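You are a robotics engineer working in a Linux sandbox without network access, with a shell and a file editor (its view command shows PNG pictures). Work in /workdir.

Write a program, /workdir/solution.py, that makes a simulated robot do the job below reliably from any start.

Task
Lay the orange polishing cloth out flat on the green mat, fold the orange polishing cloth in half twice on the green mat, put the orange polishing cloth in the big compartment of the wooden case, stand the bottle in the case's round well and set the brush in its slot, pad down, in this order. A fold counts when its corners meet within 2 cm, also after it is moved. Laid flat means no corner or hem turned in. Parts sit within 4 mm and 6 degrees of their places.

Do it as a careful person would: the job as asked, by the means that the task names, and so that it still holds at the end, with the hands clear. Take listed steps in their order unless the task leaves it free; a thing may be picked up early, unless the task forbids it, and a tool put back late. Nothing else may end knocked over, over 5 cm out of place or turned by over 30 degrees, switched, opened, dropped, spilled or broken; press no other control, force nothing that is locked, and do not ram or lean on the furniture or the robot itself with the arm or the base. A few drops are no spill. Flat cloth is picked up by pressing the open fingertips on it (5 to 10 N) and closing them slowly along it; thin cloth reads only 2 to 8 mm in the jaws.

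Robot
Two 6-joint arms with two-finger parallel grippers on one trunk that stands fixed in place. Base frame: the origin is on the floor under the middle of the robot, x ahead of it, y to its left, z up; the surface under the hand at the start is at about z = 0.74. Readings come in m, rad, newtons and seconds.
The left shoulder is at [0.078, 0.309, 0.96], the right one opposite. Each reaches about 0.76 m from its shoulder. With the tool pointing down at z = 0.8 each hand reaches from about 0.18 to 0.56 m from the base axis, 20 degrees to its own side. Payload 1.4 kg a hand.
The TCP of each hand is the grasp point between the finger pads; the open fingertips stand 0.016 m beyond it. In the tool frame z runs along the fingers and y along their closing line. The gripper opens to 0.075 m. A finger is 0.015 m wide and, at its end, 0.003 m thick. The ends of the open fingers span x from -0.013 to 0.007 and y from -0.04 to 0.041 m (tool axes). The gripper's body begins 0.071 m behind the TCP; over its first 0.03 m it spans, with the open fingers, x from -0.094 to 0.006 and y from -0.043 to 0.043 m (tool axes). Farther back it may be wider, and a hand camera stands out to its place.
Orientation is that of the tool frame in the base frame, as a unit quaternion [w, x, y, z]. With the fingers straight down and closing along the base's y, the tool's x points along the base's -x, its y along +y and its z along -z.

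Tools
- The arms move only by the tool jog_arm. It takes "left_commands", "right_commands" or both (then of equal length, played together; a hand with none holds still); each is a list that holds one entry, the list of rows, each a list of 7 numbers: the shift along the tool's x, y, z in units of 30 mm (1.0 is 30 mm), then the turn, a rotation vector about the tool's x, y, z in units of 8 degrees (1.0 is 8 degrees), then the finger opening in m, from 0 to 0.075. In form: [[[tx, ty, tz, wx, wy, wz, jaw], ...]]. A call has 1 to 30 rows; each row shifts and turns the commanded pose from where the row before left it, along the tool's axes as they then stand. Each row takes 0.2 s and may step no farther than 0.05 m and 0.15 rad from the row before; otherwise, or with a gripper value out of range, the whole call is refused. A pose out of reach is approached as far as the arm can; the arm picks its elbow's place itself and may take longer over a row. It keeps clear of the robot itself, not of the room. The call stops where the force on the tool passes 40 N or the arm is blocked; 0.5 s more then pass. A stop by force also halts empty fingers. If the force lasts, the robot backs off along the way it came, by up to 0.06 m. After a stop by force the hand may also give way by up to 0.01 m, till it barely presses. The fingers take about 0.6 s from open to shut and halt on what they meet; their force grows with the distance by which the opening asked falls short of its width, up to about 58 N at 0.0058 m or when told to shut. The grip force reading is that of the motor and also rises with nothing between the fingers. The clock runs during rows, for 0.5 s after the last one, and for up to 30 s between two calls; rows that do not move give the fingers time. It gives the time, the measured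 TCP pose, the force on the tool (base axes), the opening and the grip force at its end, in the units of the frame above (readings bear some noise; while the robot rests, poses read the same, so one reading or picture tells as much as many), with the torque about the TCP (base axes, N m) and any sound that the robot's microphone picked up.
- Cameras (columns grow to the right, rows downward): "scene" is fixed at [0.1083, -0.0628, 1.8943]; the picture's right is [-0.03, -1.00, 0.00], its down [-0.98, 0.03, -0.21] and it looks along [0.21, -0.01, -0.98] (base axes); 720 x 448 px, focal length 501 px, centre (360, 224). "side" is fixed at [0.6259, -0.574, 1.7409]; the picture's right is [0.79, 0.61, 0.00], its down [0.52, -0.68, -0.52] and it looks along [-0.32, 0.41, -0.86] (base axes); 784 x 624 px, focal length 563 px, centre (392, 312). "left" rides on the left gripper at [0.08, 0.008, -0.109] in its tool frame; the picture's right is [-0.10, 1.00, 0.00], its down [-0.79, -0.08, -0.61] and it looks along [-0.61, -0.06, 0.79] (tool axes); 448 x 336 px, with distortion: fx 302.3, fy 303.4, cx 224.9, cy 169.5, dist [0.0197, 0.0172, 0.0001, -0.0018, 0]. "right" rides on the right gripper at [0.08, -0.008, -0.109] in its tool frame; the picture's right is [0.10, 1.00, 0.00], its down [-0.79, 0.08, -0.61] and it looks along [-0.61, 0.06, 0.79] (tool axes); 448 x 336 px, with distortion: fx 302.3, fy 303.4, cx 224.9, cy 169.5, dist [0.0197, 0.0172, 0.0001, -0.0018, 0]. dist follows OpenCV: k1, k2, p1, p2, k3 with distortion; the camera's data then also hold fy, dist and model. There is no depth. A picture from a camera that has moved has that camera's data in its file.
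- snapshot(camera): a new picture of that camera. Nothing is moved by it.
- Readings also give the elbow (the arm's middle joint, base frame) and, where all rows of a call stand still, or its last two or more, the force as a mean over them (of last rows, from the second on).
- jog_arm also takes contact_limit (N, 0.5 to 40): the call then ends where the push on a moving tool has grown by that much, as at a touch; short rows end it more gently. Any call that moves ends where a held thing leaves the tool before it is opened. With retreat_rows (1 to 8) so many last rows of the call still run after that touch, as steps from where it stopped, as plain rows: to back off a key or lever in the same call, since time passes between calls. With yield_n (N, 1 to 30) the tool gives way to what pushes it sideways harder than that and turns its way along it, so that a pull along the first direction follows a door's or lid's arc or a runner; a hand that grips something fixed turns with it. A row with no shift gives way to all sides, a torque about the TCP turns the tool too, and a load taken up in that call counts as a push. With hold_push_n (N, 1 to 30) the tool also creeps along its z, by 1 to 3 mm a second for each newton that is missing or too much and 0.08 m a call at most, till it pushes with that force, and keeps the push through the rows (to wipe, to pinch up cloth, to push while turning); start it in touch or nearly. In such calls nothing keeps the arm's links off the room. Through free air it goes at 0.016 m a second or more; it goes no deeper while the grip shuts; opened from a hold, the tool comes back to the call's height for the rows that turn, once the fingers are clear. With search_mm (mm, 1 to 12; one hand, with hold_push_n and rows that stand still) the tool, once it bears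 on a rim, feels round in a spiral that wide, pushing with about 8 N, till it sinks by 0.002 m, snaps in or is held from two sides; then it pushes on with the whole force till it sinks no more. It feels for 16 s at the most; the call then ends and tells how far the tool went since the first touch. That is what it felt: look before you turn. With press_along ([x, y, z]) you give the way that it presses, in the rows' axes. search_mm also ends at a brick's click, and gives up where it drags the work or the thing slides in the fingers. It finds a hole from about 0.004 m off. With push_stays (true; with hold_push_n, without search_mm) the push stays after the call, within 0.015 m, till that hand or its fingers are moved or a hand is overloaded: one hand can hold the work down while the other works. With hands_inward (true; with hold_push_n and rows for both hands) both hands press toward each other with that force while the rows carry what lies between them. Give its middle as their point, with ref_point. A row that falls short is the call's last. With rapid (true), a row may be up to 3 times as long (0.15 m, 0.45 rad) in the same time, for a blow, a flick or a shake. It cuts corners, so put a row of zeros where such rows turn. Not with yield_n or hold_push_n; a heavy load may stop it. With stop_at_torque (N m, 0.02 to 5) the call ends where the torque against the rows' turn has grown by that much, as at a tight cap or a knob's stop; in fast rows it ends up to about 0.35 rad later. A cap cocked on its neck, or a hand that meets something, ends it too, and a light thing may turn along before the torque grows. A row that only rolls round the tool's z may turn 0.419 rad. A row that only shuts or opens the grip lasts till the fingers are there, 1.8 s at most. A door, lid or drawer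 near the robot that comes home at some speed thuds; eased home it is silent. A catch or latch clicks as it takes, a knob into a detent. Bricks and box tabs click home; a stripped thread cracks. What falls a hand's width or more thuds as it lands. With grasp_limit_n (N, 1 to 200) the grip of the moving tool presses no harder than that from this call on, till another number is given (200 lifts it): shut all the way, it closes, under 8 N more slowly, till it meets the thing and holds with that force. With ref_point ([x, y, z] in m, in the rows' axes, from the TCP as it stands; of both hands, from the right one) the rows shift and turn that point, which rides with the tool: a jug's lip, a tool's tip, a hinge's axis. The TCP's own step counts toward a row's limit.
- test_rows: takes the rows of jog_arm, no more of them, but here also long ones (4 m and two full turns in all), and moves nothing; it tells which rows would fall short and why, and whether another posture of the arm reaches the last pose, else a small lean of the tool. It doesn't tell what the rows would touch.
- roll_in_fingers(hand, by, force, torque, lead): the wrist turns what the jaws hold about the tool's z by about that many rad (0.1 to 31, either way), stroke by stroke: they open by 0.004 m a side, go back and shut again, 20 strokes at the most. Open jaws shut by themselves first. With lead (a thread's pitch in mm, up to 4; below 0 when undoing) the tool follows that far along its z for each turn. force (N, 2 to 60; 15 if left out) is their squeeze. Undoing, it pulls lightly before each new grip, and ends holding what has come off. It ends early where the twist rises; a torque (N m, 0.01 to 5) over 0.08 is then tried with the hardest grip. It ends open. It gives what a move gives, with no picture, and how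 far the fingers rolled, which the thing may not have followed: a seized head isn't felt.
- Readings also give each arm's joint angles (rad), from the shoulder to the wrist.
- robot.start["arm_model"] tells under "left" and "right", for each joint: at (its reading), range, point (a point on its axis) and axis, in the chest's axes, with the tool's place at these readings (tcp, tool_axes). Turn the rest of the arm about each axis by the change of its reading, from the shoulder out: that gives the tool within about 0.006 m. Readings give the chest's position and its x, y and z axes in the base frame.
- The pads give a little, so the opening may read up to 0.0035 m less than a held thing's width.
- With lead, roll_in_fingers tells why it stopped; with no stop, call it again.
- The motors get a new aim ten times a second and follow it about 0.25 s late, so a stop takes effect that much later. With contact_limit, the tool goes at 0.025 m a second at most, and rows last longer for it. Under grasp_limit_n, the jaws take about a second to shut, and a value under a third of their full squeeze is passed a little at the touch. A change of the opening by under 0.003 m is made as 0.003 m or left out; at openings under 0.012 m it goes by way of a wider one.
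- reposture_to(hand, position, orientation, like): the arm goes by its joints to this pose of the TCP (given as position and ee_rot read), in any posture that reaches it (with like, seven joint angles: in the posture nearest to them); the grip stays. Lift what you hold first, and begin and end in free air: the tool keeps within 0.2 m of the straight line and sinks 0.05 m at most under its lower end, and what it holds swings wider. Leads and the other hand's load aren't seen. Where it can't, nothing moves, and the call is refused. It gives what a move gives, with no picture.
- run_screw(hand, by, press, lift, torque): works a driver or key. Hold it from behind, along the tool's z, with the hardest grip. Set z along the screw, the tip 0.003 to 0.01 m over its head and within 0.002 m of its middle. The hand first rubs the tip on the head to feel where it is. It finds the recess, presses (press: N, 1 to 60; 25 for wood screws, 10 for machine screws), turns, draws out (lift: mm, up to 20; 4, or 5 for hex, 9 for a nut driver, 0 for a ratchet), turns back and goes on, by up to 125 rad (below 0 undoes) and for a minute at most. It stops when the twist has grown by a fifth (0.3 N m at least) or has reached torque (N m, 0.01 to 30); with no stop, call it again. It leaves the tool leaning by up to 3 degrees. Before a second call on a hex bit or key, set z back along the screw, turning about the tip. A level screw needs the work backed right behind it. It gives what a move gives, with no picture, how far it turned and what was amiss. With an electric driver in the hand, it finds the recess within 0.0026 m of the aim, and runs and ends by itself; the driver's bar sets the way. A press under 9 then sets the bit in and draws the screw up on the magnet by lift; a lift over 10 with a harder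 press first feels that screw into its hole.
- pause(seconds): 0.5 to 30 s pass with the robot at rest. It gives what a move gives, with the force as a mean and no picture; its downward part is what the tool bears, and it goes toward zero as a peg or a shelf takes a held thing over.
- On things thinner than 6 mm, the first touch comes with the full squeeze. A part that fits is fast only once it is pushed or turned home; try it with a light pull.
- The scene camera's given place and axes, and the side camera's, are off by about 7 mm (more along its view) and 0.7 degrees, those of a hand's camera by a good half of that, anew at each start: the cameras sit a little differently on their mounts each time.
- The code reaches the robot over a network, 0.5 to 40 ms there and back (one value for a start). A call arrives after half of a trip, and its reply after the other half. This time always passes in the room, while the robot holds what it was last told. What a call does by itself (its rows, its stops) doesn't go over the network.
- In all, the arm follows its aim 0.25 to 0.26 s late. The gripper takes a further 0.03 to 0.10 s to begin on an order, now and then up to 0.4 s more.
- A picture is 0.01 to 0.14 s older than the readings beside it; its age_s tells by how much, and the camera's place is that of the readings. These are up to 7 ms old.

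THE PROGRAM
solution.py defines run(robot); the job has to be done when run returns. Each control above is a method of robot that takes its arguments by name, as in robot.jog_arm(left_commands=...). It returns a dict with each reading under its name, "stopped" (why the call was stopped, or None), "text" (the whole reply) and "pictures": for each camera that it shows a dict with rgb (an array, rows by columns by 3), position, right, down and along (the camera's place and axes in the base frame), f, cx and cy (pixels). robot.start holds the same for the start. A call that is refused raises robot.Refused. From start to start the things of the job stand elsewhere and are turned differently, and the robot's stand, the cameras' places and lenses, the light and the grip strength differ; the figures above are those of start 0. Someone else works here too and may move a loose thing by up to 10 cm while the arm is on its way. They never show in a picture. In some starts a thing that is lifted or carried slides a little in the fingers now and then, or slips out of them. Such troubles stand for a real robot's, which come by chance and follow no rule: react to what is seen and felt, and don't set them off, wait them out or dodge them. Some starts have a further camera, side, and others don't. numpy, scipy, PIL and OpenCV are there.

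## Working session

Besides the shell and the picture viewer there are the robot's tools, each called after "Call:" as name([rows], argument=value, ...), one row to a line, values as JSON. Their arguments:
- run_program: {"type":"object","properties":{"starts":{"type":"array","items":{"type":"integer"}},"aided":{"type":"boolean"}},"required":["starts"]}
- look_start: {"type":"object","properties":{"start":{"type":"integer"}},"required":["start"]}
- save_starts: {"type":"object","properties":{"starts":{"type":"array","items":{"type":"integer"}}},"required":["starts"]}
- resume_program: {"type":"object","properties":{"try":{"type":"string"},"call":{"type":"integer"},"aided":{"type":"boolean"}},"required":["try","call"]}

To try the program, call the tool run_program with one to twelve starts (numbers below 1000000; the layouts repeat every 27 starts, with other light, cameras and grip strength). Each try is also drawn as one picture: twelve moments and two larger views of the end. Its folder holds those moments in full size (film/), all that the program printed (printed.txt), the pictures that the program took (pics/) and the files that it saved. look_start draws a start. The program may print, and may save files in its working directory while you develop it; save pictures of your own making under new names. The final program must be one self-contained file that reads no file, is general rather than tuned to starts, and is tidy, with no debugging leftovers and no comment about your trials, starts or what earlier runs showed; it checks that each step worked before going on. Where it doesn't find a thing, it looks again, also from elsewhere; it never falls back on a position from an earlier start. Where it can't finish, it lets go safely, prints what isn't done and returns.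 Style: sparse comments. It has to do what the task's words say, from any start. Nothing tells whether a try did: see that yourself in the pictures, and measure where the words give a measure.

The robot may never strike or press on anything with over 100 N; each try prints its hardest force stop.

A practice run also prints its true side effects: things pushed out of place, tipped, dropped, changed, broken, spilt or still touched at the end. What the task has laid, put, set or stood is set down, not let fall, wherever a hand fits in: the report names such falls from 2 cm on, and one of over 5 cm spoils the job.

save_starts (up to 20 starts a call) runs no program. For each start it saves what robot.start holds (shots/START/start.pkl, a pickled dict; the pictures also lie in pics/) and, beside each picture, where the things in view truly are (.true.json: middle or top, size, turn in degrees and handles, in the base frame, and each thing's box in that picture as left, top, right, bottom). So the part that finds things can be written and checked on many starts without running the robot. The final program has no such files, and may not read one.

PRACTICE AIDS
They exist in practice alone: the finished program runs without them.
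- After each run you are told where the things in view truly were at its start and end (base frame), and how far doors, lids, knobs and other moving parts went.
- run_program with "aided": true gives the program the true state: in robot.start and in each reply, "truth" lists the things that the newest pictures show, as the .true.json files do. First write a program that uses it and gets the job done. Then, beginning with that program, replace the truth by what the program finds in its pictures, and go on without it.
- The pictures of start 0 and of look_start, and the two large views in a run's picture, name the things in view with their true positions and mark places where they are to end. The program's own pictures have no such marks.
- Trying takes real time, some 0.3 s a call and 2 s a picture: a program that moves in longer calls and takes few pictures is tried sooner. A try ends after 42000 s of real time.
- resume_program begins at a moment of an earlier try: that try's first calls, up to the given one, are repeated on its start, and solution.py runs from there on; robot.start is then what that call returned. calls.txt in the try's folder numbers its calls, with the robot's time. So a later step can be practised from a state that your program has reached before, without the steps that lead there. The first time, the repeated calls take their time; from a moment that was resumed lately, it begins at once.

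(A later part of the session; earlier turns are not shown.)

```bash
cd /workdir; sed -n 400,510p src/a_core.py
```

```text
        over = (np.abs(self.local(grid.xy)) - MAT_HALF).max(-1)
        ring = (over > 0.015) & (over < 0.08) & (self.local(grid.xy)[..., 0] > -0.1)
        seen = np.vstack([v.sample(chroma(v.rgb), grid.points(), np.nan)[ring] for v in views])
        seen = seen[np.isfinite(seen[:, 0])]
        return np.median(seen[(seen[:, 0] > 0.08) & (seen[:, 0] < 0.42) & (seen[:, 2] > 4.3)], 0)

    def align(self, view):
        """Corrects the pose of a fixed camera."""
        rays = view.rays(mat_edge(view))
        if len(rays) < 30:
            return
        pos, R, x = view.pos, view.R, np.zeros(6)
        sigma = np.repeat([0.012, 0.012], 3)
        for k in range(10):
            r, J = self.misfit(pos + x[:3], rot(x[3:]) @ R, rays)
            Jw = J / (0.3 * (1 + (r / max(0.4, 10 * 0.5 ** k)) ** 2))[:, None]
            x -= np.linalg.solve(J.T @ Jw + np.diag(1 / sigma ** 2), Jw.T @ r + x / sigma ** 2)
        view.pos, view.R = pos + x[:3], rot(x[3:]) @ R


def find_mat(views):
    fits = []
    for view in views:
        grid = Grid([0.5, 0.0], 0.6, 0.004)
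        seen = largest(ndi.binary_opening(view.sample(greenness(view.rgb)[2], grid.points()) > 0.5))
        if seen.sum() * grid.step ** 2 < 0.5 * 4 * MAT_HALF.prod():
            continue
        centre, size, angle = cv2.minAreaRect(grid.xy[seen].astype(np.float32))
        if np.abs(np.sort(size) - 2 * MAT_HALF).max() < 0.025:
            yaw = np.radians(angle) + (np.pi / 2 if size[0] > size[1] else 0)
            fits.append([*centre, wrap(yaw, np.pi)])
    if fits:
        x, y, yaw = np.mean(fits, 0)
        return Mat([x, y], yaw)
    return None


# ---------------------------------------------------------------- motion

class Rig:
    """Both arms and all cameras, in the frame that the mat defines."""

    def __init__(self, robot):
        self.robot = robot
        self.left, self.right = self.arms = [Arm(side, robot.start) for side in ("left", "right")]
        self.fixed = {name: None for name in ("scene", "side") if name in robot.start["pictures"]}
        self.mat = self.case = None
        self.wood = {}
        self.obstacles = []

    def other(self, arm):
        return self.left if arm is self.right else self.right

    def send(self, plan, **options):
        """Plays lists of (nominal pose, jaw); returns whether all of it was carried out."""
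        steps = [{arm: own[min(i, len(own) - 1)] for arm, own in plan.items()}
                 for i in range(max(len(own) for own in plan.values()))]
        resumed = 0
        while steps:
            rows, reached = {arm: [] for arm in plan}, []
            done = 0
            while done < len(steps) and len(reached) < 30:
                parts = 1
                for arm, ((p, R), _) in steps[done].items():
                    p0, R0 = arm.command
                    parts = max(parts, np.ceil(max(norm(p - p0) / 0.048, norm(rotvec(R0.T @ R)) / 0.145)))
                for arm, (pose, arm.jaw) in steps[done].items():
                    (p0, R0), (p, R) = arm.command, blend(arm.command, pose, 1 / parts)
                    row = np.r_[R0.T @ (p - p0) / 0.03, np.degrees(rotvec(R0.T @ R)) / 8]
                    rows[arm].append([*np.where(np.abs(row) < 1e-6, 0, row).tolist(), float(arm.jaw)])
                    arm.command = p, R
                reached.append(done)
                done += parts == 1
            reply = self.robot.jog_arm(**{arm.side + "_commands": [rows[arm]] for arm in plan}, **options)
            self.text = reply["text"]  # DEV
            short = bool(reply["stopped"]) or "out of reach" in reply["text"]
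            for arm in self.arms:
                arm.read(reply)
                if arm in plan and short:
                    arm.command = arm.reading
            for arm in self.arms:
                if arm.holding and arm.width < arm.holding:
                    arm.holding = 0.0
                    raise Slipped("the %s hand lost its hold" % arm.side)
            if short:
                row = re.search(r"row (\d+)", str(reply["stopped"]))
                resumed += 1
                if "left the tool" not in str(reply["stopped"]) or resumed > 3:
                    return False
                done = reached[min(int(row.group(1)) if row else 1, len(reached)) - 1]
            steps = steps[done:]
        return True

    def move(self, goals, speed=0.2, jaw=None, rest=0, **options):
        """Takes each arm through its list of true poses, all in step, on straight lines."""
        goals = {arm: [poses] if isinstance(poses, tuple) else poses for arm, poses in goals.items()}
        plan = {arm: [] for arm in goals}
        last = {arm: arm.aim for arm in goals}
        for i in range(max(len(poses) for poses in goals.values())):
            ends = {arm: poses[min(i, len(poses) - 1)] for arm, poses in goals.items()}
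            count = max(max(norm(ends[a][0] - last[a][0]) / (0.2 * min(speed, 0.21)),
                            norm(rotvec(last[a][1].T @ ends[a][1])) / min(0.125, speed)) for a in goals)
            count = max(1, int(np.ceil(count)))
            for arm in goals:
                width = arm.jaw if jaw is None else jaw
                plan[arm] += [(arm.nominal(blend(last[arm], ends[arm], (k + 1) / count)), width)
                              for k in range(count)]
            last = ends
        for steps in plan.values():
            steps += steps[-1:] * rest
        return self.send(plan, **options)
```

```bash
cd /workdir; cat src/d_spread.py
```

```text
# ---------------------------------------------------------------- spreading the cloth

HEM = 0.008
ONE_LAYER = 0.0025


def survey(rig):
    views = rig.overview()
    shape = Shape(views, Grid(rig.mat.point(0, -0.1), 0.48, 0.0015), rig.obstacles)
    keep(rig, 'survey', views)  # DEV
    return shape


def lane(rig):
    """Where across the mat both arms work best."""
    return np.clip(-rig.mat.centre[1], -0.035, 0.035)


def inside(xy, inward, closing, gap):
    """The spot nearest to a corner at which both open fingertips stand on the cloth."""
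    sides = [way(heading(inward) + turn) for turn in (-np.pi / 4, np.pi / 4)]
    return xy + sum(u * (HEM + 0.003 * abs(cross(u, closing)) + gap / 2 * abs(u @ closing)) for u in sides)


def closer(rig, arm, xy, inward):
    """The corner near `xy` as the hand's camera shows it, or None if there is no cloth there."""
    view = rig.look(arm)
    close = Shape([view], Grid(xy, 0.09, 0.0007), rig.obstacles)
    keep(rig, 'close', [view], xy=xy, corner=True)  # DEV
    if close.area < 0.001 or np.linalg.norm(close.ring - xy, axis=1).min() > 0.02:
        return None
    for c in close.corners:
        if norm(c.xy - xy) < 0.015 and c.known > 0.5 and c.blunt < 0.01:
            return c.xy, c.inward
    return close.ring[np.argmin(np.linalg.norm(close.ring - xy, axis=1))], inward


def take(rig, corners, gap=GAP, slack=0.7, single=False):
    """Each arm pinches its corner (xy, inward, turn), the ridge being turned from the corner's middle line."""
    depth = dict.fromkeys(corners, 0.0)

    def places(arms):
        found = {}
        for arm in arms:
            xy, inward, turn = corners[arm]
            xy, ridge = xy + depth[arm] * inward, heading(inward) + turn
            R = pinch_tool(rig, arm, inside(xy, inward, way(ridge + np.pi / 2), gap), ridge, slack,
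                           0.3 * (len(corners) - 1))
            if R is None:
                print('   no tool', arm.side, mm(xy - rig.mat.centre))  # DEV
                return None
            found[arm] = inside(xy, inward, R[:2, 1], gap), R
            arm.body = wrap(heading(inward) - facing(R))
        return found

    corners = dict(corners)
    for attempt in range(3):
        arms = [arm for arm in corners if not arm.holding]
        plan = places(arms)
        if plan is None or not hover(rig, {arm: ((xy + corners[arm][0]) / 2, R) for arm, (xy, R) in plan.items()}, gap):
            return False
        for arm in arms:
            seen = closer(rig, arm, *corners[arm][:2])
            if seen is None:
                print('   not there')  # DEV
                return False
            corners[arm] = (*seen, corners[arm][2])
        plan = places(arms)
        if plan is None:
            return False
        pinch(rig, plan, gap)
        for arm in arms: d = np.linalg.norm(_data[-1]['own'][:, :2] - corners[arm][0], axis=1); print('   take', arm.side, mm(corners[arm][0] - rig.mat.centre), 'c%d miss %d' % (d.argmin(), 1000 * d.min()), 'body %.1f tilt %.2f gap %d' % (arm.body, np.arccos(-plan[arm][1][2, 2]), gap * 1000), 'w %d' % (arm.width * 1e4))  # DEV
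        again = [arm for arm in arms if not arm.holding or single and attempt < 2 and arm.width > ONE_LAYER]
        if not again:
            return True
        gap += 0.01 * any(not arm.holding for arm in again)
        for arm in again:
            depth[arm] += 0.02 * bool(arm.holding)
        let_go(rig, again, gap)
    return False


def release(rig, arms):
    let_go(rig, arms)
    rig.park(*arms)


def trail(rig, arm, length=0.33):
    """Lets the cloth hang from one hand and draws it out on the table, its tail towards the other arm."""
    mat, s = rig.mat, arm.sign
    start = mat.point(-0.10, -0.12 * s + (s < 0) * 0.04)
    start[1] = np.clip(start[1], -0.16, 0.06)
    along = unit([0.42, 0.9 * s])
    yaw = heading(-along) - arm.body
    here = tip(arm)
    carry(rig, {arm: [[*(here[:2] + start) / 2, length - 0.05, yaw], [*start, length + 0.02, yaw]]}, rest=2)
    carry(rig, {arm: [[*(start + along * 0.13), length - 0.08, yaw],
                      [*(start + along * (length + 0.04)), 0.035 + 0.015 * s, yaw]]}, speed=0.15, least=0.45)


def sweep(rig, span, path, inward, across=None, **options):
    """Takes both hands abreast through waypoints (x on the mat, height)."""
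    across = lane(rig) if across is None else across
    carry(rig, {arm: [[*rig.mat.point(x, across + arm.sign * span / 2), height, -arm.sign * inward - arm.body]
                      for x, height in path] for arm in rig.arms}, **options)


def between(rig):
    return norm((tip(rig.left) - tip(rig.right))[:2])


def draw(rig, span, inward, start, end, height):
    """Lets the cloth hang between both hands and draws it down on the mat."""
    sweep(rig, min(between(rig), span), [(0.0, 0.22)], inward, least=0.4)
    sweep(rig, span, [(start, 0.225)], inward, least=0.4, rest=2)
    say(rig, '  hang %.3f of %.3f' % (between(rig), span))  # DEV
    sweep(rig, span, [(start + 0.4 * (end - start), 0.165), (end, height)], inward, speed=0.15, least=0.4)


def lay_away(rig, inward):
    draw(rig, between(rig) + 0.012, inward, -0.16, 0.085, 0.015)


def lay_flat(rig, span):
    """Draws the cloth towards the robot; the hands touch down moving back, or the near hem would turn under."""
    draw(rig, span, np.pi / 4, min(0.18, 0.71 - rig.mat.centre[0]), -0.081, 0.027)
    sweep(rig, span, [(-0.076, 0.012), (-0.059, 0.006)], np.pi / 4, speed=0.08, least=0.4)
    places = {arm: (tip(arm)[:2], pinch_tool(rig, arm, tip(arm)[:2], facing(arm.aim[1]), 0.3, 0.3)) for arm in rig.arms}
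    if all(R is not None for _, R in places.values()):
        iron(rig, places, shift=rig.mat.R[:2, :2] @ [-0.044, 0])


def first_hold(rig, shape, tried):
    for c, arm in product(shape.corners, (rig.right, rig.left)):
        fresh = all(norm(c.xy - xy) > 0.015 for xy in tried)
        if fresh and c.known > 0.5 and pinch_tool(rig, arm, c.xy + 0.03 * c.inward, heading(c.inward)) is not None:
            tried.append(c.xy)
            return take(rig, {arm: (c.xy, c.inward, 0)}, 0.04)
    tried.clear()
    return False


def open_out(rig, holder):
    """From any hold to the farthest corner, from there to a neighbouring one; then lays the cloth down by these two.
    Returns whether its near edge is the one that was dragged, and so the clean one."""
    trail(rig, holder)
    free, shape, grip = rig.other(holder), survey(rig), tip(holder)[:2]
    far = np.linalg.norm(shape.ring - grip, axis=1)
    say(rig, 'trail %s far %.3f' % (holder.side, far.max()))  # DEV
    tails = [(c.xy, c.inward) for c in shape.corners if norm(c.xy - grip) > far.max() - 0.03]
    xy, inward = tails[0] if tails else (shape.ring[np.argmax(far)], shape.inward[np.argmax(far)])
    if not take(rig, {free: (xy, inward, 0)}, 0.036):
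        return False
    lay_away(rig, np.pi / 2)
    release(rig, [holder])
    holder, free = free, holder
    shape, grip = survey(rig), tip(holder)[:2]
    say(rig, 'folded')  # DEV
    print('   corners', [(mm(c.xy - rig.mat.centre), mm(norm(c.xy - grip)), round(float(c.cost), 1), round(float(max(u @ unit(grip - c.xy) for u in c.sides)), 2), 'T' if np.linalg.norm(own(rig)[:, :2] - c.xy, axis=1).min() < 0.01 else '') for c in shape.corners[:3]])  # DEV
    near = [c for c in shape.corners if 0.14 < norm(c.xy - grip) < 0.26 and c.xy[0] < grip[0] - 0.07]
    if not near:
        return False
    c = near[0]
    edge = max(c.sides, key=lambda u: u @ (grip - c.xy))
    clean = norm(c.xy - grip) > 0.185 and c.cost < 12 and edge @ unit(grip - c.xy) > 0.93
    if not take(rig, {free: (c.xy, c.inward, np.pi / 4 * np.sign(cross(c.inward, grip - c.xy)))}, single=True):
        return False
    clean = clean and max(arm.width for arm in rig.arms) < ONE_LAYER
    print('   clean', clean, mm(between(rig)))  # DEV
    if clean:
        lay_flat(rig, min(between(rig) + 0.025, 0.228))
    else:
        lay_away(rig, np.pi / 4)
    release(rig, rig.arms)
    return not clean


def stretch(rig, shape):
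    """Drags the corners, two opposite ones at a time, to where those of the flat cloth belong."""
    centre = np.array([-0.008, lane(rig)])
    done, misfits = None, []
    for _ in range(4):
        misfits.append(shape.misfit((SIDE, SIDE))[2])
        corners, _ = shape.box()
        moves = {key: rig.mat.point(*(centre + np.array(key) * (SIDE / 2 + 0.002))) - xy for key, xy in corners.items()}
        say(rig, '  stretch misfit %d moves %d' % (1000 * misfits[-1], 1000 * max(map(norm, moves.values()))))  # DEV
        if is_flat(rig, shape) or len(misfits) > 2 and misfits[-1] > 0.5 * misfits[-3]:
            break
        k = -done if done else max((1, -1), key=lambda k: max(moves[-k, 1] @ [-k, 1], moves[k, -1] @ [k, -1]))
        stroke(rig, {arm: (corners[key] - 0.014 * np.array(key), corners[key] - 0.014 * np.array(key) + moves[key], 3.0)
                     for arm, key in ((rig.left, (-k, 1)), (rig.right, (k, -1)))})
        shape, done = survey(rig), k
    return shape


def is_flat(rig, shape):
    centre, yaw, misfit = shape.misfit((SIDE, SIDE))
    return (misfit < 0.0065 and abs(yaw - rig.mat.yaw) < 0.12 and abs(rig.mat.local(centre)[1] - lane(rig)) < 0.02
            and (np.abs(rig.mat.local(shape.ring)) < MAT_HALF).all())


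def relay(rig, shape, dragged):
    """Takes a half spread cloth by its near edge and lays it anew; turned over if that edge is in doubt."""
    corners, _ = shape.box()
    near, depth = corners[-1, 1] - corners[-1, -1], min(norm(corners[1, s] - corners[-1, s]) for s in (1, -1))
    clean = norm(near) > 0.22 and (dragged or depth > 0.24) and all(
        any(norm(c.xy - corners[-1, s]) < 0.012 and c.cost < 12 for c in shape.corners) for s in (1, -1))
    say(rig, 'relay clean %s' % clean)  # DEV
    holds = {arm: (corners[-1, arm.sign], way(heading(near) - np.pi / 2 - arm.sign * np.pi / 4), -arm.sign * np.pi / 4)
             for arm in rig.arms}
    taken = take(rig, holds, slack=0.4)
    clean = clean and max(arm.width for arm in rig.arms) < ONE_LAYER
    if taken and clean:
        lay_flat(rig, min(between(rig) + 0.02, 0.238))
    elif taken:
        lay_away(rig, np.pi / 4)
    release(rig, rig.arms)
    return taken and not clean


def spread(rig):
    tried, relays, dragged = [], 0, False
    for _ in range(40):
        try:
            holder = next((arm for arm in rig.arms if arm.holding), None)
            if holder:
                release(rig, [rig.other(holder)])
                relays, dragged = 0, open_out(rig, holder)
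                continue
            rig.park()
            shape = survey(rig)
            say(rig, 'free area %.2f stray %d' % (shape.area / SIDE ** 2, 1000 * shape.box()[1]))  # DEV
            if shape.area > 0.8 * SIDE ** 2 and shape.box()[1] < 0.012 and not dragged:
                shape = stretch(rig, shape)
            if is_flat(rig, shape):
                return shape
            if shape.area > 0.6 * SIDE ** 2 and relays < 4:
                relays, dragged = relays + 1, relay(rig, shape, dragged)
            else:
                first_hold(rig, shape, tried)
        except Slipped as slip:
            print(slip)  # DEV
            dragged = False
    raise Failed("the cloth would not lie flat")
```

```bash
cd /workdir; cat src/e_fold.py src/dev.py src/exp32.py src/exp22.py
```

```text
# ---------------------------------------------------------------- folding and packing the cloth

STRIP, SQUARE = (SIDE / 2, SIDE), (SIDE / 2, SIDE / 2)


def unmoved(rig, arm, shape):
    """Whether the hand's camera still finds the cloth where the survey did."""
    view = rig.look(arm)
    cloth, bare = (view.sample(mask, shape.grid.points(0.004)) > 0.5 for mask in cloth_pixels(view))
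    depth = ndi.distance_transform_edt(shape.mask) - ndi.distance_transform_edt(~shape.mask)
    depth *= shape.grid.step
    wrong = bare & (depth > 0.012) | cloth & (depth < -0.012) & (depth > -0.03)
    print('   unmoved', arm.side, int(wrong.sum() * shape.grid.step ** 2 * 1e6))  # DEV
    return wrong.sum() * shape.grid.step ** 2 < 0.0005


def gather(rig, shape, spots, yaw, ridge, gap, push, least=0.0, floor=0.0):
    """Pinches up a ridge of the cloth at each arm's spot; `yaw` is the cloth's own."""
    places = {arm: (xy, pinch_tool(rig, arm, xy, yaw + ridge, 0.3, least, rig.home(rig.other(arm))))
              for arm, xy in spots.items()}
    if any(R is None for _, R in places.values()):
        print('   no tool')  # DEV
        return False
    for arm, (_, R) in places.items():
        arm.body = wrap(yaw - facing(R))
        print('   tool %s yaw %.2f tilt %.2f' % (arm.side, facing(R), np.arccos(-R[2, 2])))  # DEV
    if not hover(rig, places, gap) or not all(unmoved(rig, arm, shape) for arm in places):
        return False
    if pinch(rig, places, gap, push, floor, 8):
        return True
    iron(rig, places, gap)
    return False


def fold_once(rig, shape):
    """Both hands lift the cloth by its middle line and lay it down with one half on the other."""
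    centre, yaw, _ = shape.misfit((SIDE, SIDE))
    spots = {arm: centre + arm.sign * way(yaw + np.pi / 2) * (SIDE / 2 - 0.014) for arm in rig.arms}
    if not gather(rig, shape, spots, yaw, np.pi / 2, GAP, 7.0, 0.15):
        return False
    say(rig, 'pinched1')  # DEV
    span, manner = SIDE - 0.022, dict(inward=0, speed=0.1, least=0.2)
    manner["across"] = rig.mat.local(centre)[1]
    sweep(rig, span, [(rig.mat.local(centre)[0], 0.125)], **manner)
    manner["across"] = -0.005
    sweep(rig, span, [(0.05, 0.125)], rest=3, **manner)
    say(rig, 'hang1', True)  # DEV
    sweep(rig, span, [(-0.01, 0.075), (-0.085, 0.012)], **manner)
    for arm in rig.arms:
        arm.holding = 0.0
    rig.grip(rig.arms, 0.03, 3)
    sweep(rig, span, [(-0.105, 0.02), (-0.115, 0.07)], **manner)
    return True


def tunnel(rig, shape, xy, ridge):
    """Draws both layers of a hem up into an arch under which a finger fits."""
    arm = rig.left
    R = pinch_tool(rig, arm, xy, ridge, 0.3)
    if R is None or not hover(rig, {arm: (xy, R)}, OPEN) or not unmoved(rig, arm, shape):
        return False
    rig.move({arm: [tipped(xy, h, R) for h in (0.03, 0.008)]}, speed=0.12)
    rig.send({arm: [(arm.pressing(tipped(xy, 0, R), f), OPEN) for f in np.linspace(0, 18, 4)]})
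    rig.grip([arm], 0.032, 7)
    return rig.move({arm: [tipped(xy, h, R) for h in (0.008, 0.05)]}, speed=0.12)


def scoop(rig, xy, ahead, depth, gap):
    """Slides the left hand's lower finger under an edge and shuts the hand on it."""
    arm, toe = rig.left, np.array([0, gap / 2 + 0.003, TIP])

    def pose(R, advance, height):
        return at(xy + advance * way(ahead), height) - R @ toe, R

    tools = [tool(ahead + np.pi / 2 + turn, tilt, -0.85) for turn in (0, 0.15, 0.3) for tilt in (0, 0.15, 0.3)]
    R = next((R for R in tools if min(arm.margin(pose(R, s, 0)) for s in (-0.012, depth)) > 0.1), None)
    if R is None:
        print('   no scoop tool')  # DEV
        return False
    rig.swing({arm: pose(R, -0.012, 0.06)}, jaw=gap)
    rig.move({arm: [pose(R, -0.012, 0.012), pose(R, -0.01, 0.001)]}, speed=0.1, rest=1)
    keep(rig, 'scoop', [rig.look(arm)])  # DEV
    print('   toe', mm(arm.pose[0] + R @ toe - at(xy)), arm.force)  # DEV
    rig.move({arm: pose(R, depth, 0.001)}, speed=0.04, rest=1)
    keep(rig, 'scoop', [rig.look(arm)])  # DEV
    print('   toe', mm(arm.pose[0] + R @ toe - at(xy)), arm.force)  # DEV
    rig.grip([arm], 0, 3)
    keep(rig, 'scoop', [rig.look(arm)])  # DEV
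    arm.holding = 0.0007 if arm.width > 0.0007 else 0.0
    return arm.width > 0.0015


def convey(rig, path, yaw, speed=0.12):
    """Takes the left fingertips through (xy, height, lean), the hand leaning to the left at least that much."""
    arm, poses = rig.left, []
    for xy, height, lean in path:
        out = arm.bearing(xy)
        options = [tipped(xy, height, rot(tilt * np.array([np.sin(out), -np.cos(out), 0])) @ tool(yaw, 0, -lean))
                   for tilt in np.arange(0, 1.0, 0.04)]
        poses.append(next((p for p in options if arm.margin(p) > 0.13), options[-1]))
    print('   convey', np.round([np.arccos(-R[2, 2]) for _, R in poses], 2))  # DEV
    return rig.move({arm: poses}, speed=speed)


def fold_twice(rig, shape):
    """The left hand takes the strip's left end by its faces and lays it on the right end."""
    arm, mat = rig.left, rig.mat
    centre, yaw, _ = shape.misfit(STRIP)
    left = way(yaw + np.pi / 2)
    end = centre + SIDE / 2 * left
    if not tunnel(rig, shape, end - 0.014 * left, yaw + np.pi / 2):
        return False
    say(rig, 'tunnel', True)  # DEV
    if not scoop(rig, end, yaw - np.pi / 2, 0.018, 0.03):
        return False
    say(rig, 'gripped')  # DEV
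    grip = tip(arm)[:2]
    bite, aside = (end - grip) @ left, (grip - end) @ way(yaw)
    print('   bite', mm([bite, aside]))  # DEV
    convey(rig, [(grip, 0.03, 0.8), (mat.point(mat.local(grip)[0], 0.19), 0.06, 0.6)], mat.yaw)
    shape = survey(rig)
    say(rig, 'dragged', True)  # DEV
    corners, _ = shape.box()
    goal, yaw = (corners[1, -1] + corners[-1, -1]) / 2, heading(corners[1, -1] - corners[-1, -1])
    left = way(yaw + np.pi / 2)
    print('   goal', mm(goal - mat.centre), yaw)  # DEV
    goal = goal + aside * way(yaw)
    path = [(0.18, 0.07, 0.55), (0.125, 0.09, 0.2), (0.07, 0.06, 0), (bite + 0.02, 0.03, 0), (bite + 0.005, 0.012, 0)]
    convey(rig, [(goal + s * left, height, lean) for s, height, lean in path], yaw)
    say(rig, 'down2', True)  # DEV
    arm.holding = 0.0
    rig.grip([arm], 0.02, 3)
    say(rig, 'open2')  # DEV
    convey(rig, [(goal - 0.015 * left, 0.012, 0), (goal - 0.015 * left, 0.06, 0)], yaw, 0.08)
    return True


def pack(rig, shape):
    """Takes the folded cloth by its crease and draws it over the case's wall into the big compartment."""
    arm, case = rig.left, rig.case
    centre, yaw, _ = shape.misfit(SQUARE)
    left = way(yaw + np.pi / 2)
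    crease = centre + left * np.percentile((shape.ring - centre) @ left, 90)
    pin = centre - 0.04 * left
    R = reach(rig, rig.right, pin, 0.01, rig.right.bearing(pin), 0.5)[1]
    rig.swing({rig.right: tipped(pin, 0.06, R)}, jaw=0)
    rig.move({rig.right: tipped(pin, 0.008, R)}, speed=0.1)
    rig.send({rig.right: [(rig.right.pressing(tipped(pin, 0.003, R), 4), 0)] * 2})
    held = scoop(rig, crease, yaw - np.pi / 2, 0.02, 0.04)
    print('   apart', mm(apart({a: a.aim for a in rig.arms})))  # DEV
    rig.move({rig.right: tipped(pin, 0.05, R)}, speed=0.1)
    rig.park(rig.right)
    if not held:
        return False
    say(rig, 'gripped3', True)  # DEV
    yaw = wrap(heading(case.R[:, 0]), np.pi)
    path = [(-0.14, 0.05, 0.7), (-0.06, 0.055, 0.55), (0.03, 0.05, 0.3), (0.07, FLOOR + 0.012, 0.15)]
    convey(rig, [(tip(arm)[:2], 0.03, 0.8)] + [(case.point((0, y)), h, lean) for y, h, lean in path[:2]], yaw, 0.1)
    say(rig, 'over3', True)  # DEV
    convey(rig, [(case.point((0, y)), h, lean) for y, h, lean in path[2:]], yaw, 0.1)
    say(rig, 'down3')  # DEV
    arm.holding = 0.0
    rig.grip([arm], 0.022, 3)
    convey(rig, [(case.point((0, 0.085)), FLOOR + 0.028, 0.15), (case.point((0, 0.085)), 0.1, 0.1)], yaw, 0.08)
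    return True


# ---- DEV
import pickle, base64, time as _time
np.set_printoptions(precision=3, suppress=True, linewidth=170)
import builtins
def print(*a, **k):
    with open('log.txt', 'a') as f: builtins.print(*a, file=f, **k)
LIMIT = 600
class Spy:
    def __init__(s, robot):
        s.r = robot; s.start = robot.start; s.Refused = robot.Refused; s.truth = {}; s.n = 0; s.t = 0
        s.note(robot.start)
    def note(s, r):
        for x in r.get('truth', []): s.truth[x['name']] = x
        s.t = r.get('time', s.t)
    def __getattr__(s, k):
        def f(**kw):
            if s.t > LIMIT: raise Failed('dev limit')
            r = getattr(s.r, k)(**kw); s.n += 1; s.note(r)
            if k == 'jog_arm':
                for l in r['text'].split('\n'):
                    if 'out of reach' in l: print('   !', s.n, l[:170])
                if r['stopped'] and 'contact_limit' not in kw: print('   ! stopped', s.n, r['stopped'])
            return r
        return f
def tru(rig, P):
    P = np.array(P, float); m = np.array(rig.robot.truth['green mat']['top'])
    P[..., :2] = (P[..., :2] - m[:2]) @ rig.mat.R[:2, :2].T + rig.mat.centre
    return P
def own(rig): return tru(rig, rig.robot.truth['orange polishing cloth']['own_corners'])
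def mm(v): return np.round(np.asarray(v) * 1000).astype(int).tolist()
_states = {}
def checkpoint(rig, **extra):
    _states[rig.robot.n] = dict(mat=(rig.mat.centre, rig.mat.yaw), fixed=rig.fixed, wood=rig.wood, obstacles=rig.obstacles, extra=extra, truth=dict(rig.robot.truth),
        arms=[(a.error, a.command, a.jaw, a.holding, a.body) for a in rig.arms])
    pickle.dump(_states, open('state.pkl', 'wb'))
def say(rig, what, look=False, **extra):
    if look: keep(rig, what, rig.overview()[::-1])
    checkpoint(rig, **extra)
    t = rig.robot.truth.get('orange polishing cloth')
    if t is None or what in ('over', 'stowed', 'cal'): print('[%d %.0fs] %s' % (rig.robot.n, rig.robot.t, what)); return
    print('[%d %.0fs] %s open %.2f top %d' % (rig.robot.n, rig.robot.t, what, t['lies_open'], 1000 * (t['top_z'] - TABLE)),
          str(mm(own(rig) - at(rig.mat.centre))).replace(' ', ''), 'w', mm([a.width * 10 for a in rig.arms]))
    if t['top_z'] < 0.7: raise Failed('fell')
def begin(robot):
    rig = Rig(Spy(robot))
    if RESUME:
        now = np.r_[rig.left.reading[0], rig.right.reading[0]]
        def off(z):
            a, b = z[1]['truth'].get('orange polishing cloth'), rig.robot.truth.get('orange polishing cloth')
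            return norm(np.r_[z[1]['arms'][0][1][0], z[1]['arms'][1][1][0]] - now) + (norm(np.array(a['own_corners']) - b['own_corners']) if b else 0)
        n, s = min(pickle.loads(base64.b64decode(RESUME)), key=off)
        if 'orange polishing cloth' not in rig.robot.truth:
            rig.robot.snapshot(camera='scene'); n, s = min(pickle.loads(base64.b64decode(RESUME)), key=off); n += 1
        rig.mat = Mat(*s['mat']); rig.fixed = s['fixed']; rig.robot.n = n
        rig.robot.truth = {**s['truth'], **rig.robot.truth}
        for a, z in zip(rig.arms, s['arms']): a.error, a.command, a.jaw, a.holding, a.body = z
        rig.wood, rig.obstacles = s['wood'], s['obstacles']
        rig.extra = s['extra']
    else:
        rig.calibrate(); say(rig, 'cal')
    return rig
def run(robot):
    try: main(robot)
    except Exception:
        import traceback; print('EXC', traceback.format_exc().strip().split('\n')[-1], [(f.name, f.lineno) for f in traceback.extract_tb(__import__('sys').exc_info()[2])][1:-2])
_data = []
def keep(rig, label, views, **extra):
    t = rig.robot.truth.get('orange polishing cloth')
    _data.append(dict(label=label, n=rig.robot.n, views=[dict(v.__dict__) for v in views], mat=(rig.mat.centre, rig.mat.yaw), own=own(rig) if t else None,
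                      truth=dict(rig.robot.truth), tips=[tip(a) if a.holding else None for a in rig.arms], **extra))
    pickle.dump(_data[-1], open('d%03d.pkl' % len(_data), 'wb'))
def tell(rig, what, thing, view=None):
    name = {'Bottle': 'cleaner bottle', 'Brush': 'record brush', 'Case': 'wooden case'}[type(thing).__name__]
    t = rig.robot.truth.get(name)
    if view is not None: keep(rig, what, [view], thing=(type(thing).__name__, thing.p, thing.R))
    if t is None: print('  [%d] %s %s' % (rig.robot.n, what, name), mm(thing.p), 's%.2f' % thing.score); return
    c = thing.p + thing.R[:, 2] * {'Bottle': 0.049, 'Brush': 0.015, 'Case': 0.018}[type(thing).__name__]
    T = tru(rig, t['centre'])
    cs = rig.robot.truth.get('wooden case')
    print('  [%d] %-9s %-6s err %s s%.2f tilt %.1f/%s yaw %.1f/%s' % (rig.robot.n, what, name.split()[-1], np.round((c - T) * 1000, 1), thing.score, np.degrees(np.arccos(min(1, thing.R[2, 2]))), t['tilt'],
          np.degrees(heading(thing.R[:, 0]) - rig.mat.yaw), t['yaw'] + 90), 'in case', mm(np.array(t['centre']) - [*cs['centre'][:2], TABLE]) if cs else '')
def shot(rig, arm, label): keep(rig, label, [rig.look(arm)])
def all3(rig, label, third='side'):
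    for cam in (rig.left, rig.right, third if third in rig.fixed else 'scene'): shot(rig, cam, label)
def nip(rig, arm, xy, inward, depth, least, push=5):
    gap = min(OPEN, 2 * depth + 0.03)
    R = pinch_tool(rig, arm, xy + depth * inward, heading(inward), 0.3, least)
    if R is None: raise Failed('no tool')
    hover(rig, {arm: (xy, R)}, gap)
    xy = closer(rig, arm, xy, inward)[0]
    spot = xy + depth * inward
    print('  nip', arm.side, 'miss', mm(np.sort(np.linalg.norm(own(rig)[:, :2] - xy, axis=1))[:2]), 'yaw %.2f tilt %.2f' % (facing(R), np.arccos(-R[2, 2])))
    ok = pinch(rig, {arm: (spot, R)}, gap, push, 0, 7)
    print('    w', mm(arm.width * 10), 'apart', mm(apart({a: a.aim for a in rig.arms})))
    return xy, spot, facing(R), np.arccos(-R[2, 2])
def zlay(rig, holds, ahead, goals, tail, low):
    d = way(ahead)
    def go(path, **k):
        carry(rig, {arm: [[*(goals[arm] + h[1] - h[0] + s * d), z, h[2]] for s, z in path] for arm, h in holds.items()}, least=0.3, **k)
        print('    apart', mm(apart({a: a.aim for a in rig.arms})), [a.force.round(0).tolist() for a in rig.arms], 'goal', [mm(g - rig.mat.centre) for g in goals.values()])
    carry(rig, {arm: [[*(h[1] + s * d), z, h[2]] for s, z in ((0.005, 0.05), (0.05, 0.16))] for arm, h in holds.items()}, least=0.3, speed=0.15)
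    go([(-0.02, 0.255)], rest=4, speed=0.15); say(rig, 'hang')
    go([(0.04, 0.19), (0.16, 0.085)], speed=0.12); all3(rig, 'f', 'scene'); say(rig, 'far')
    goals = tail(goals)
    go([(0.12, 0.09), (0.07, 0.06), (0.03, 0.04)], speed=0.1); all3(rig, 'f'); say(rig, 'near')
    goals = tail(goals)
    go([(0.0, low)], speed=0.08, rest=1); all3(rig, 'f'); say(rig, 'down')
    rig.grip(rig.arms, 0.04, 3)
    for a in rig.arms: a.holding = 0
    go([(-0.015, low + 0.01), (-0.015, 0.08)], speed=0.1); all3(rig, 'f'); say(rig, 'free')
    rig.park()
def nearest(rig, xy):
    P = own(rig); P = P[P[:, 2] < TABLE + 0.02][:, :2]; dist = np.linalg.norm(P - xy, axis=1)
    return P[dist < dist.min() + 0.03].mean(0)
def main(robot):
    rig = begin(robot)
    global LIMIT
    LIMIT = 3000
    L, R = rig.arms; mat = rig.mat
    rig.park(); shape = survey(rig); c, _ = shape.box(); centre, yaw, _ = shape.misfit((SIDE, SIDE))
    holds = {a: nip(rig, a, c[-1, a.sign], way(yaw - a.sign * np.pi / 4), 0.016, 0.2) for a in rig.arms}
    x0 = np.clip(0.35, mat.centre[0] - 0.135, mat.centre[0]) - mat.centre[0]
    zlay(rig, holds, mat.yaw, {a: mat.point(x0, -0.02 + a.sign * 0.124) for a in rig.arms}, lambda g: {a: nearest(rig, g[a]) for a in g}, 0.012)
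    shape = survey(rig); say(rig, 'ONCE'); c, _ = shape.box(); centre, yaw, _ = shape.misfit(STRIP)
    holds = {L: nip(rig, L, c[-1, 1], way(yaw - np.pi / 4), 0.022, 0.6), R: nip(rig, R, c[1, 1], way(yaw - 3 * np.pi / 4), 0.010, 0.1)}
    all3(rig, 'f'); say(rig, 'held2')
    def tail(g):
        p = nearest(rig, g[L])
        return {L: p, R: p + g[R] - g[L]}
    g = mat.point(x0 + 0.02, 0.13)
    zlay(rig, holds, mat.yaw - np.pi / 2, {L: g, R: g + holds[R][0] - holds[L][0]}, tail, 0.018)
    keep(rig, 'f', [inspect(rig, L, at(rig.robot.truth['orange polishing cloth']['centre']), 0.16)]); rig.park(); say(rig, 'TWICE')
def closeups(rig, what):
    P = own(rig)
    rig.park(); views = rig.overview()[::-1]
    c = at(rig.robot.truth['orange polishing cloth']['centre'] if 'centre' in rig.robot.truth['orange polishing cloth'] else P.mean(0))
    arm = rig.left if c[1] > -0.04 else rig.right
    keep(rig, what, views + [inspect(rig, arm, c, 0.17)])
    rig.park(); say(rig, what)
def cloth_part(rig, shape, stage=0):
    if stage < 1:
        say(rig, 'FLAT')
        if not fold_once(rig, shape): raise Failed('fold1')
        closeups(rig, 'ONCE'); shape = survey(rig)
        print('   strip misfit', mm(shape.misfit(STRIP)[2]))
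    if stage < 2:
        if not fold_twice(rig, shape): raise Failed('fold2')
        closeups(rig, 'TWICE'); shape = survey(rig)
        print('   square misfit', mm(shape.misfit(SQUARE)[2]))
    if not pack(rig, shape): raise Failed('pack')
    closeups(rig, 'PACKED')
def main(robot):
    global LIMIT
    LIMIT = 800
    rig = begin(robot)
    locate_case(rig)
    shape = spread(rig)
    LIMIT = 2000
    cloth_part(rig, shape)
```

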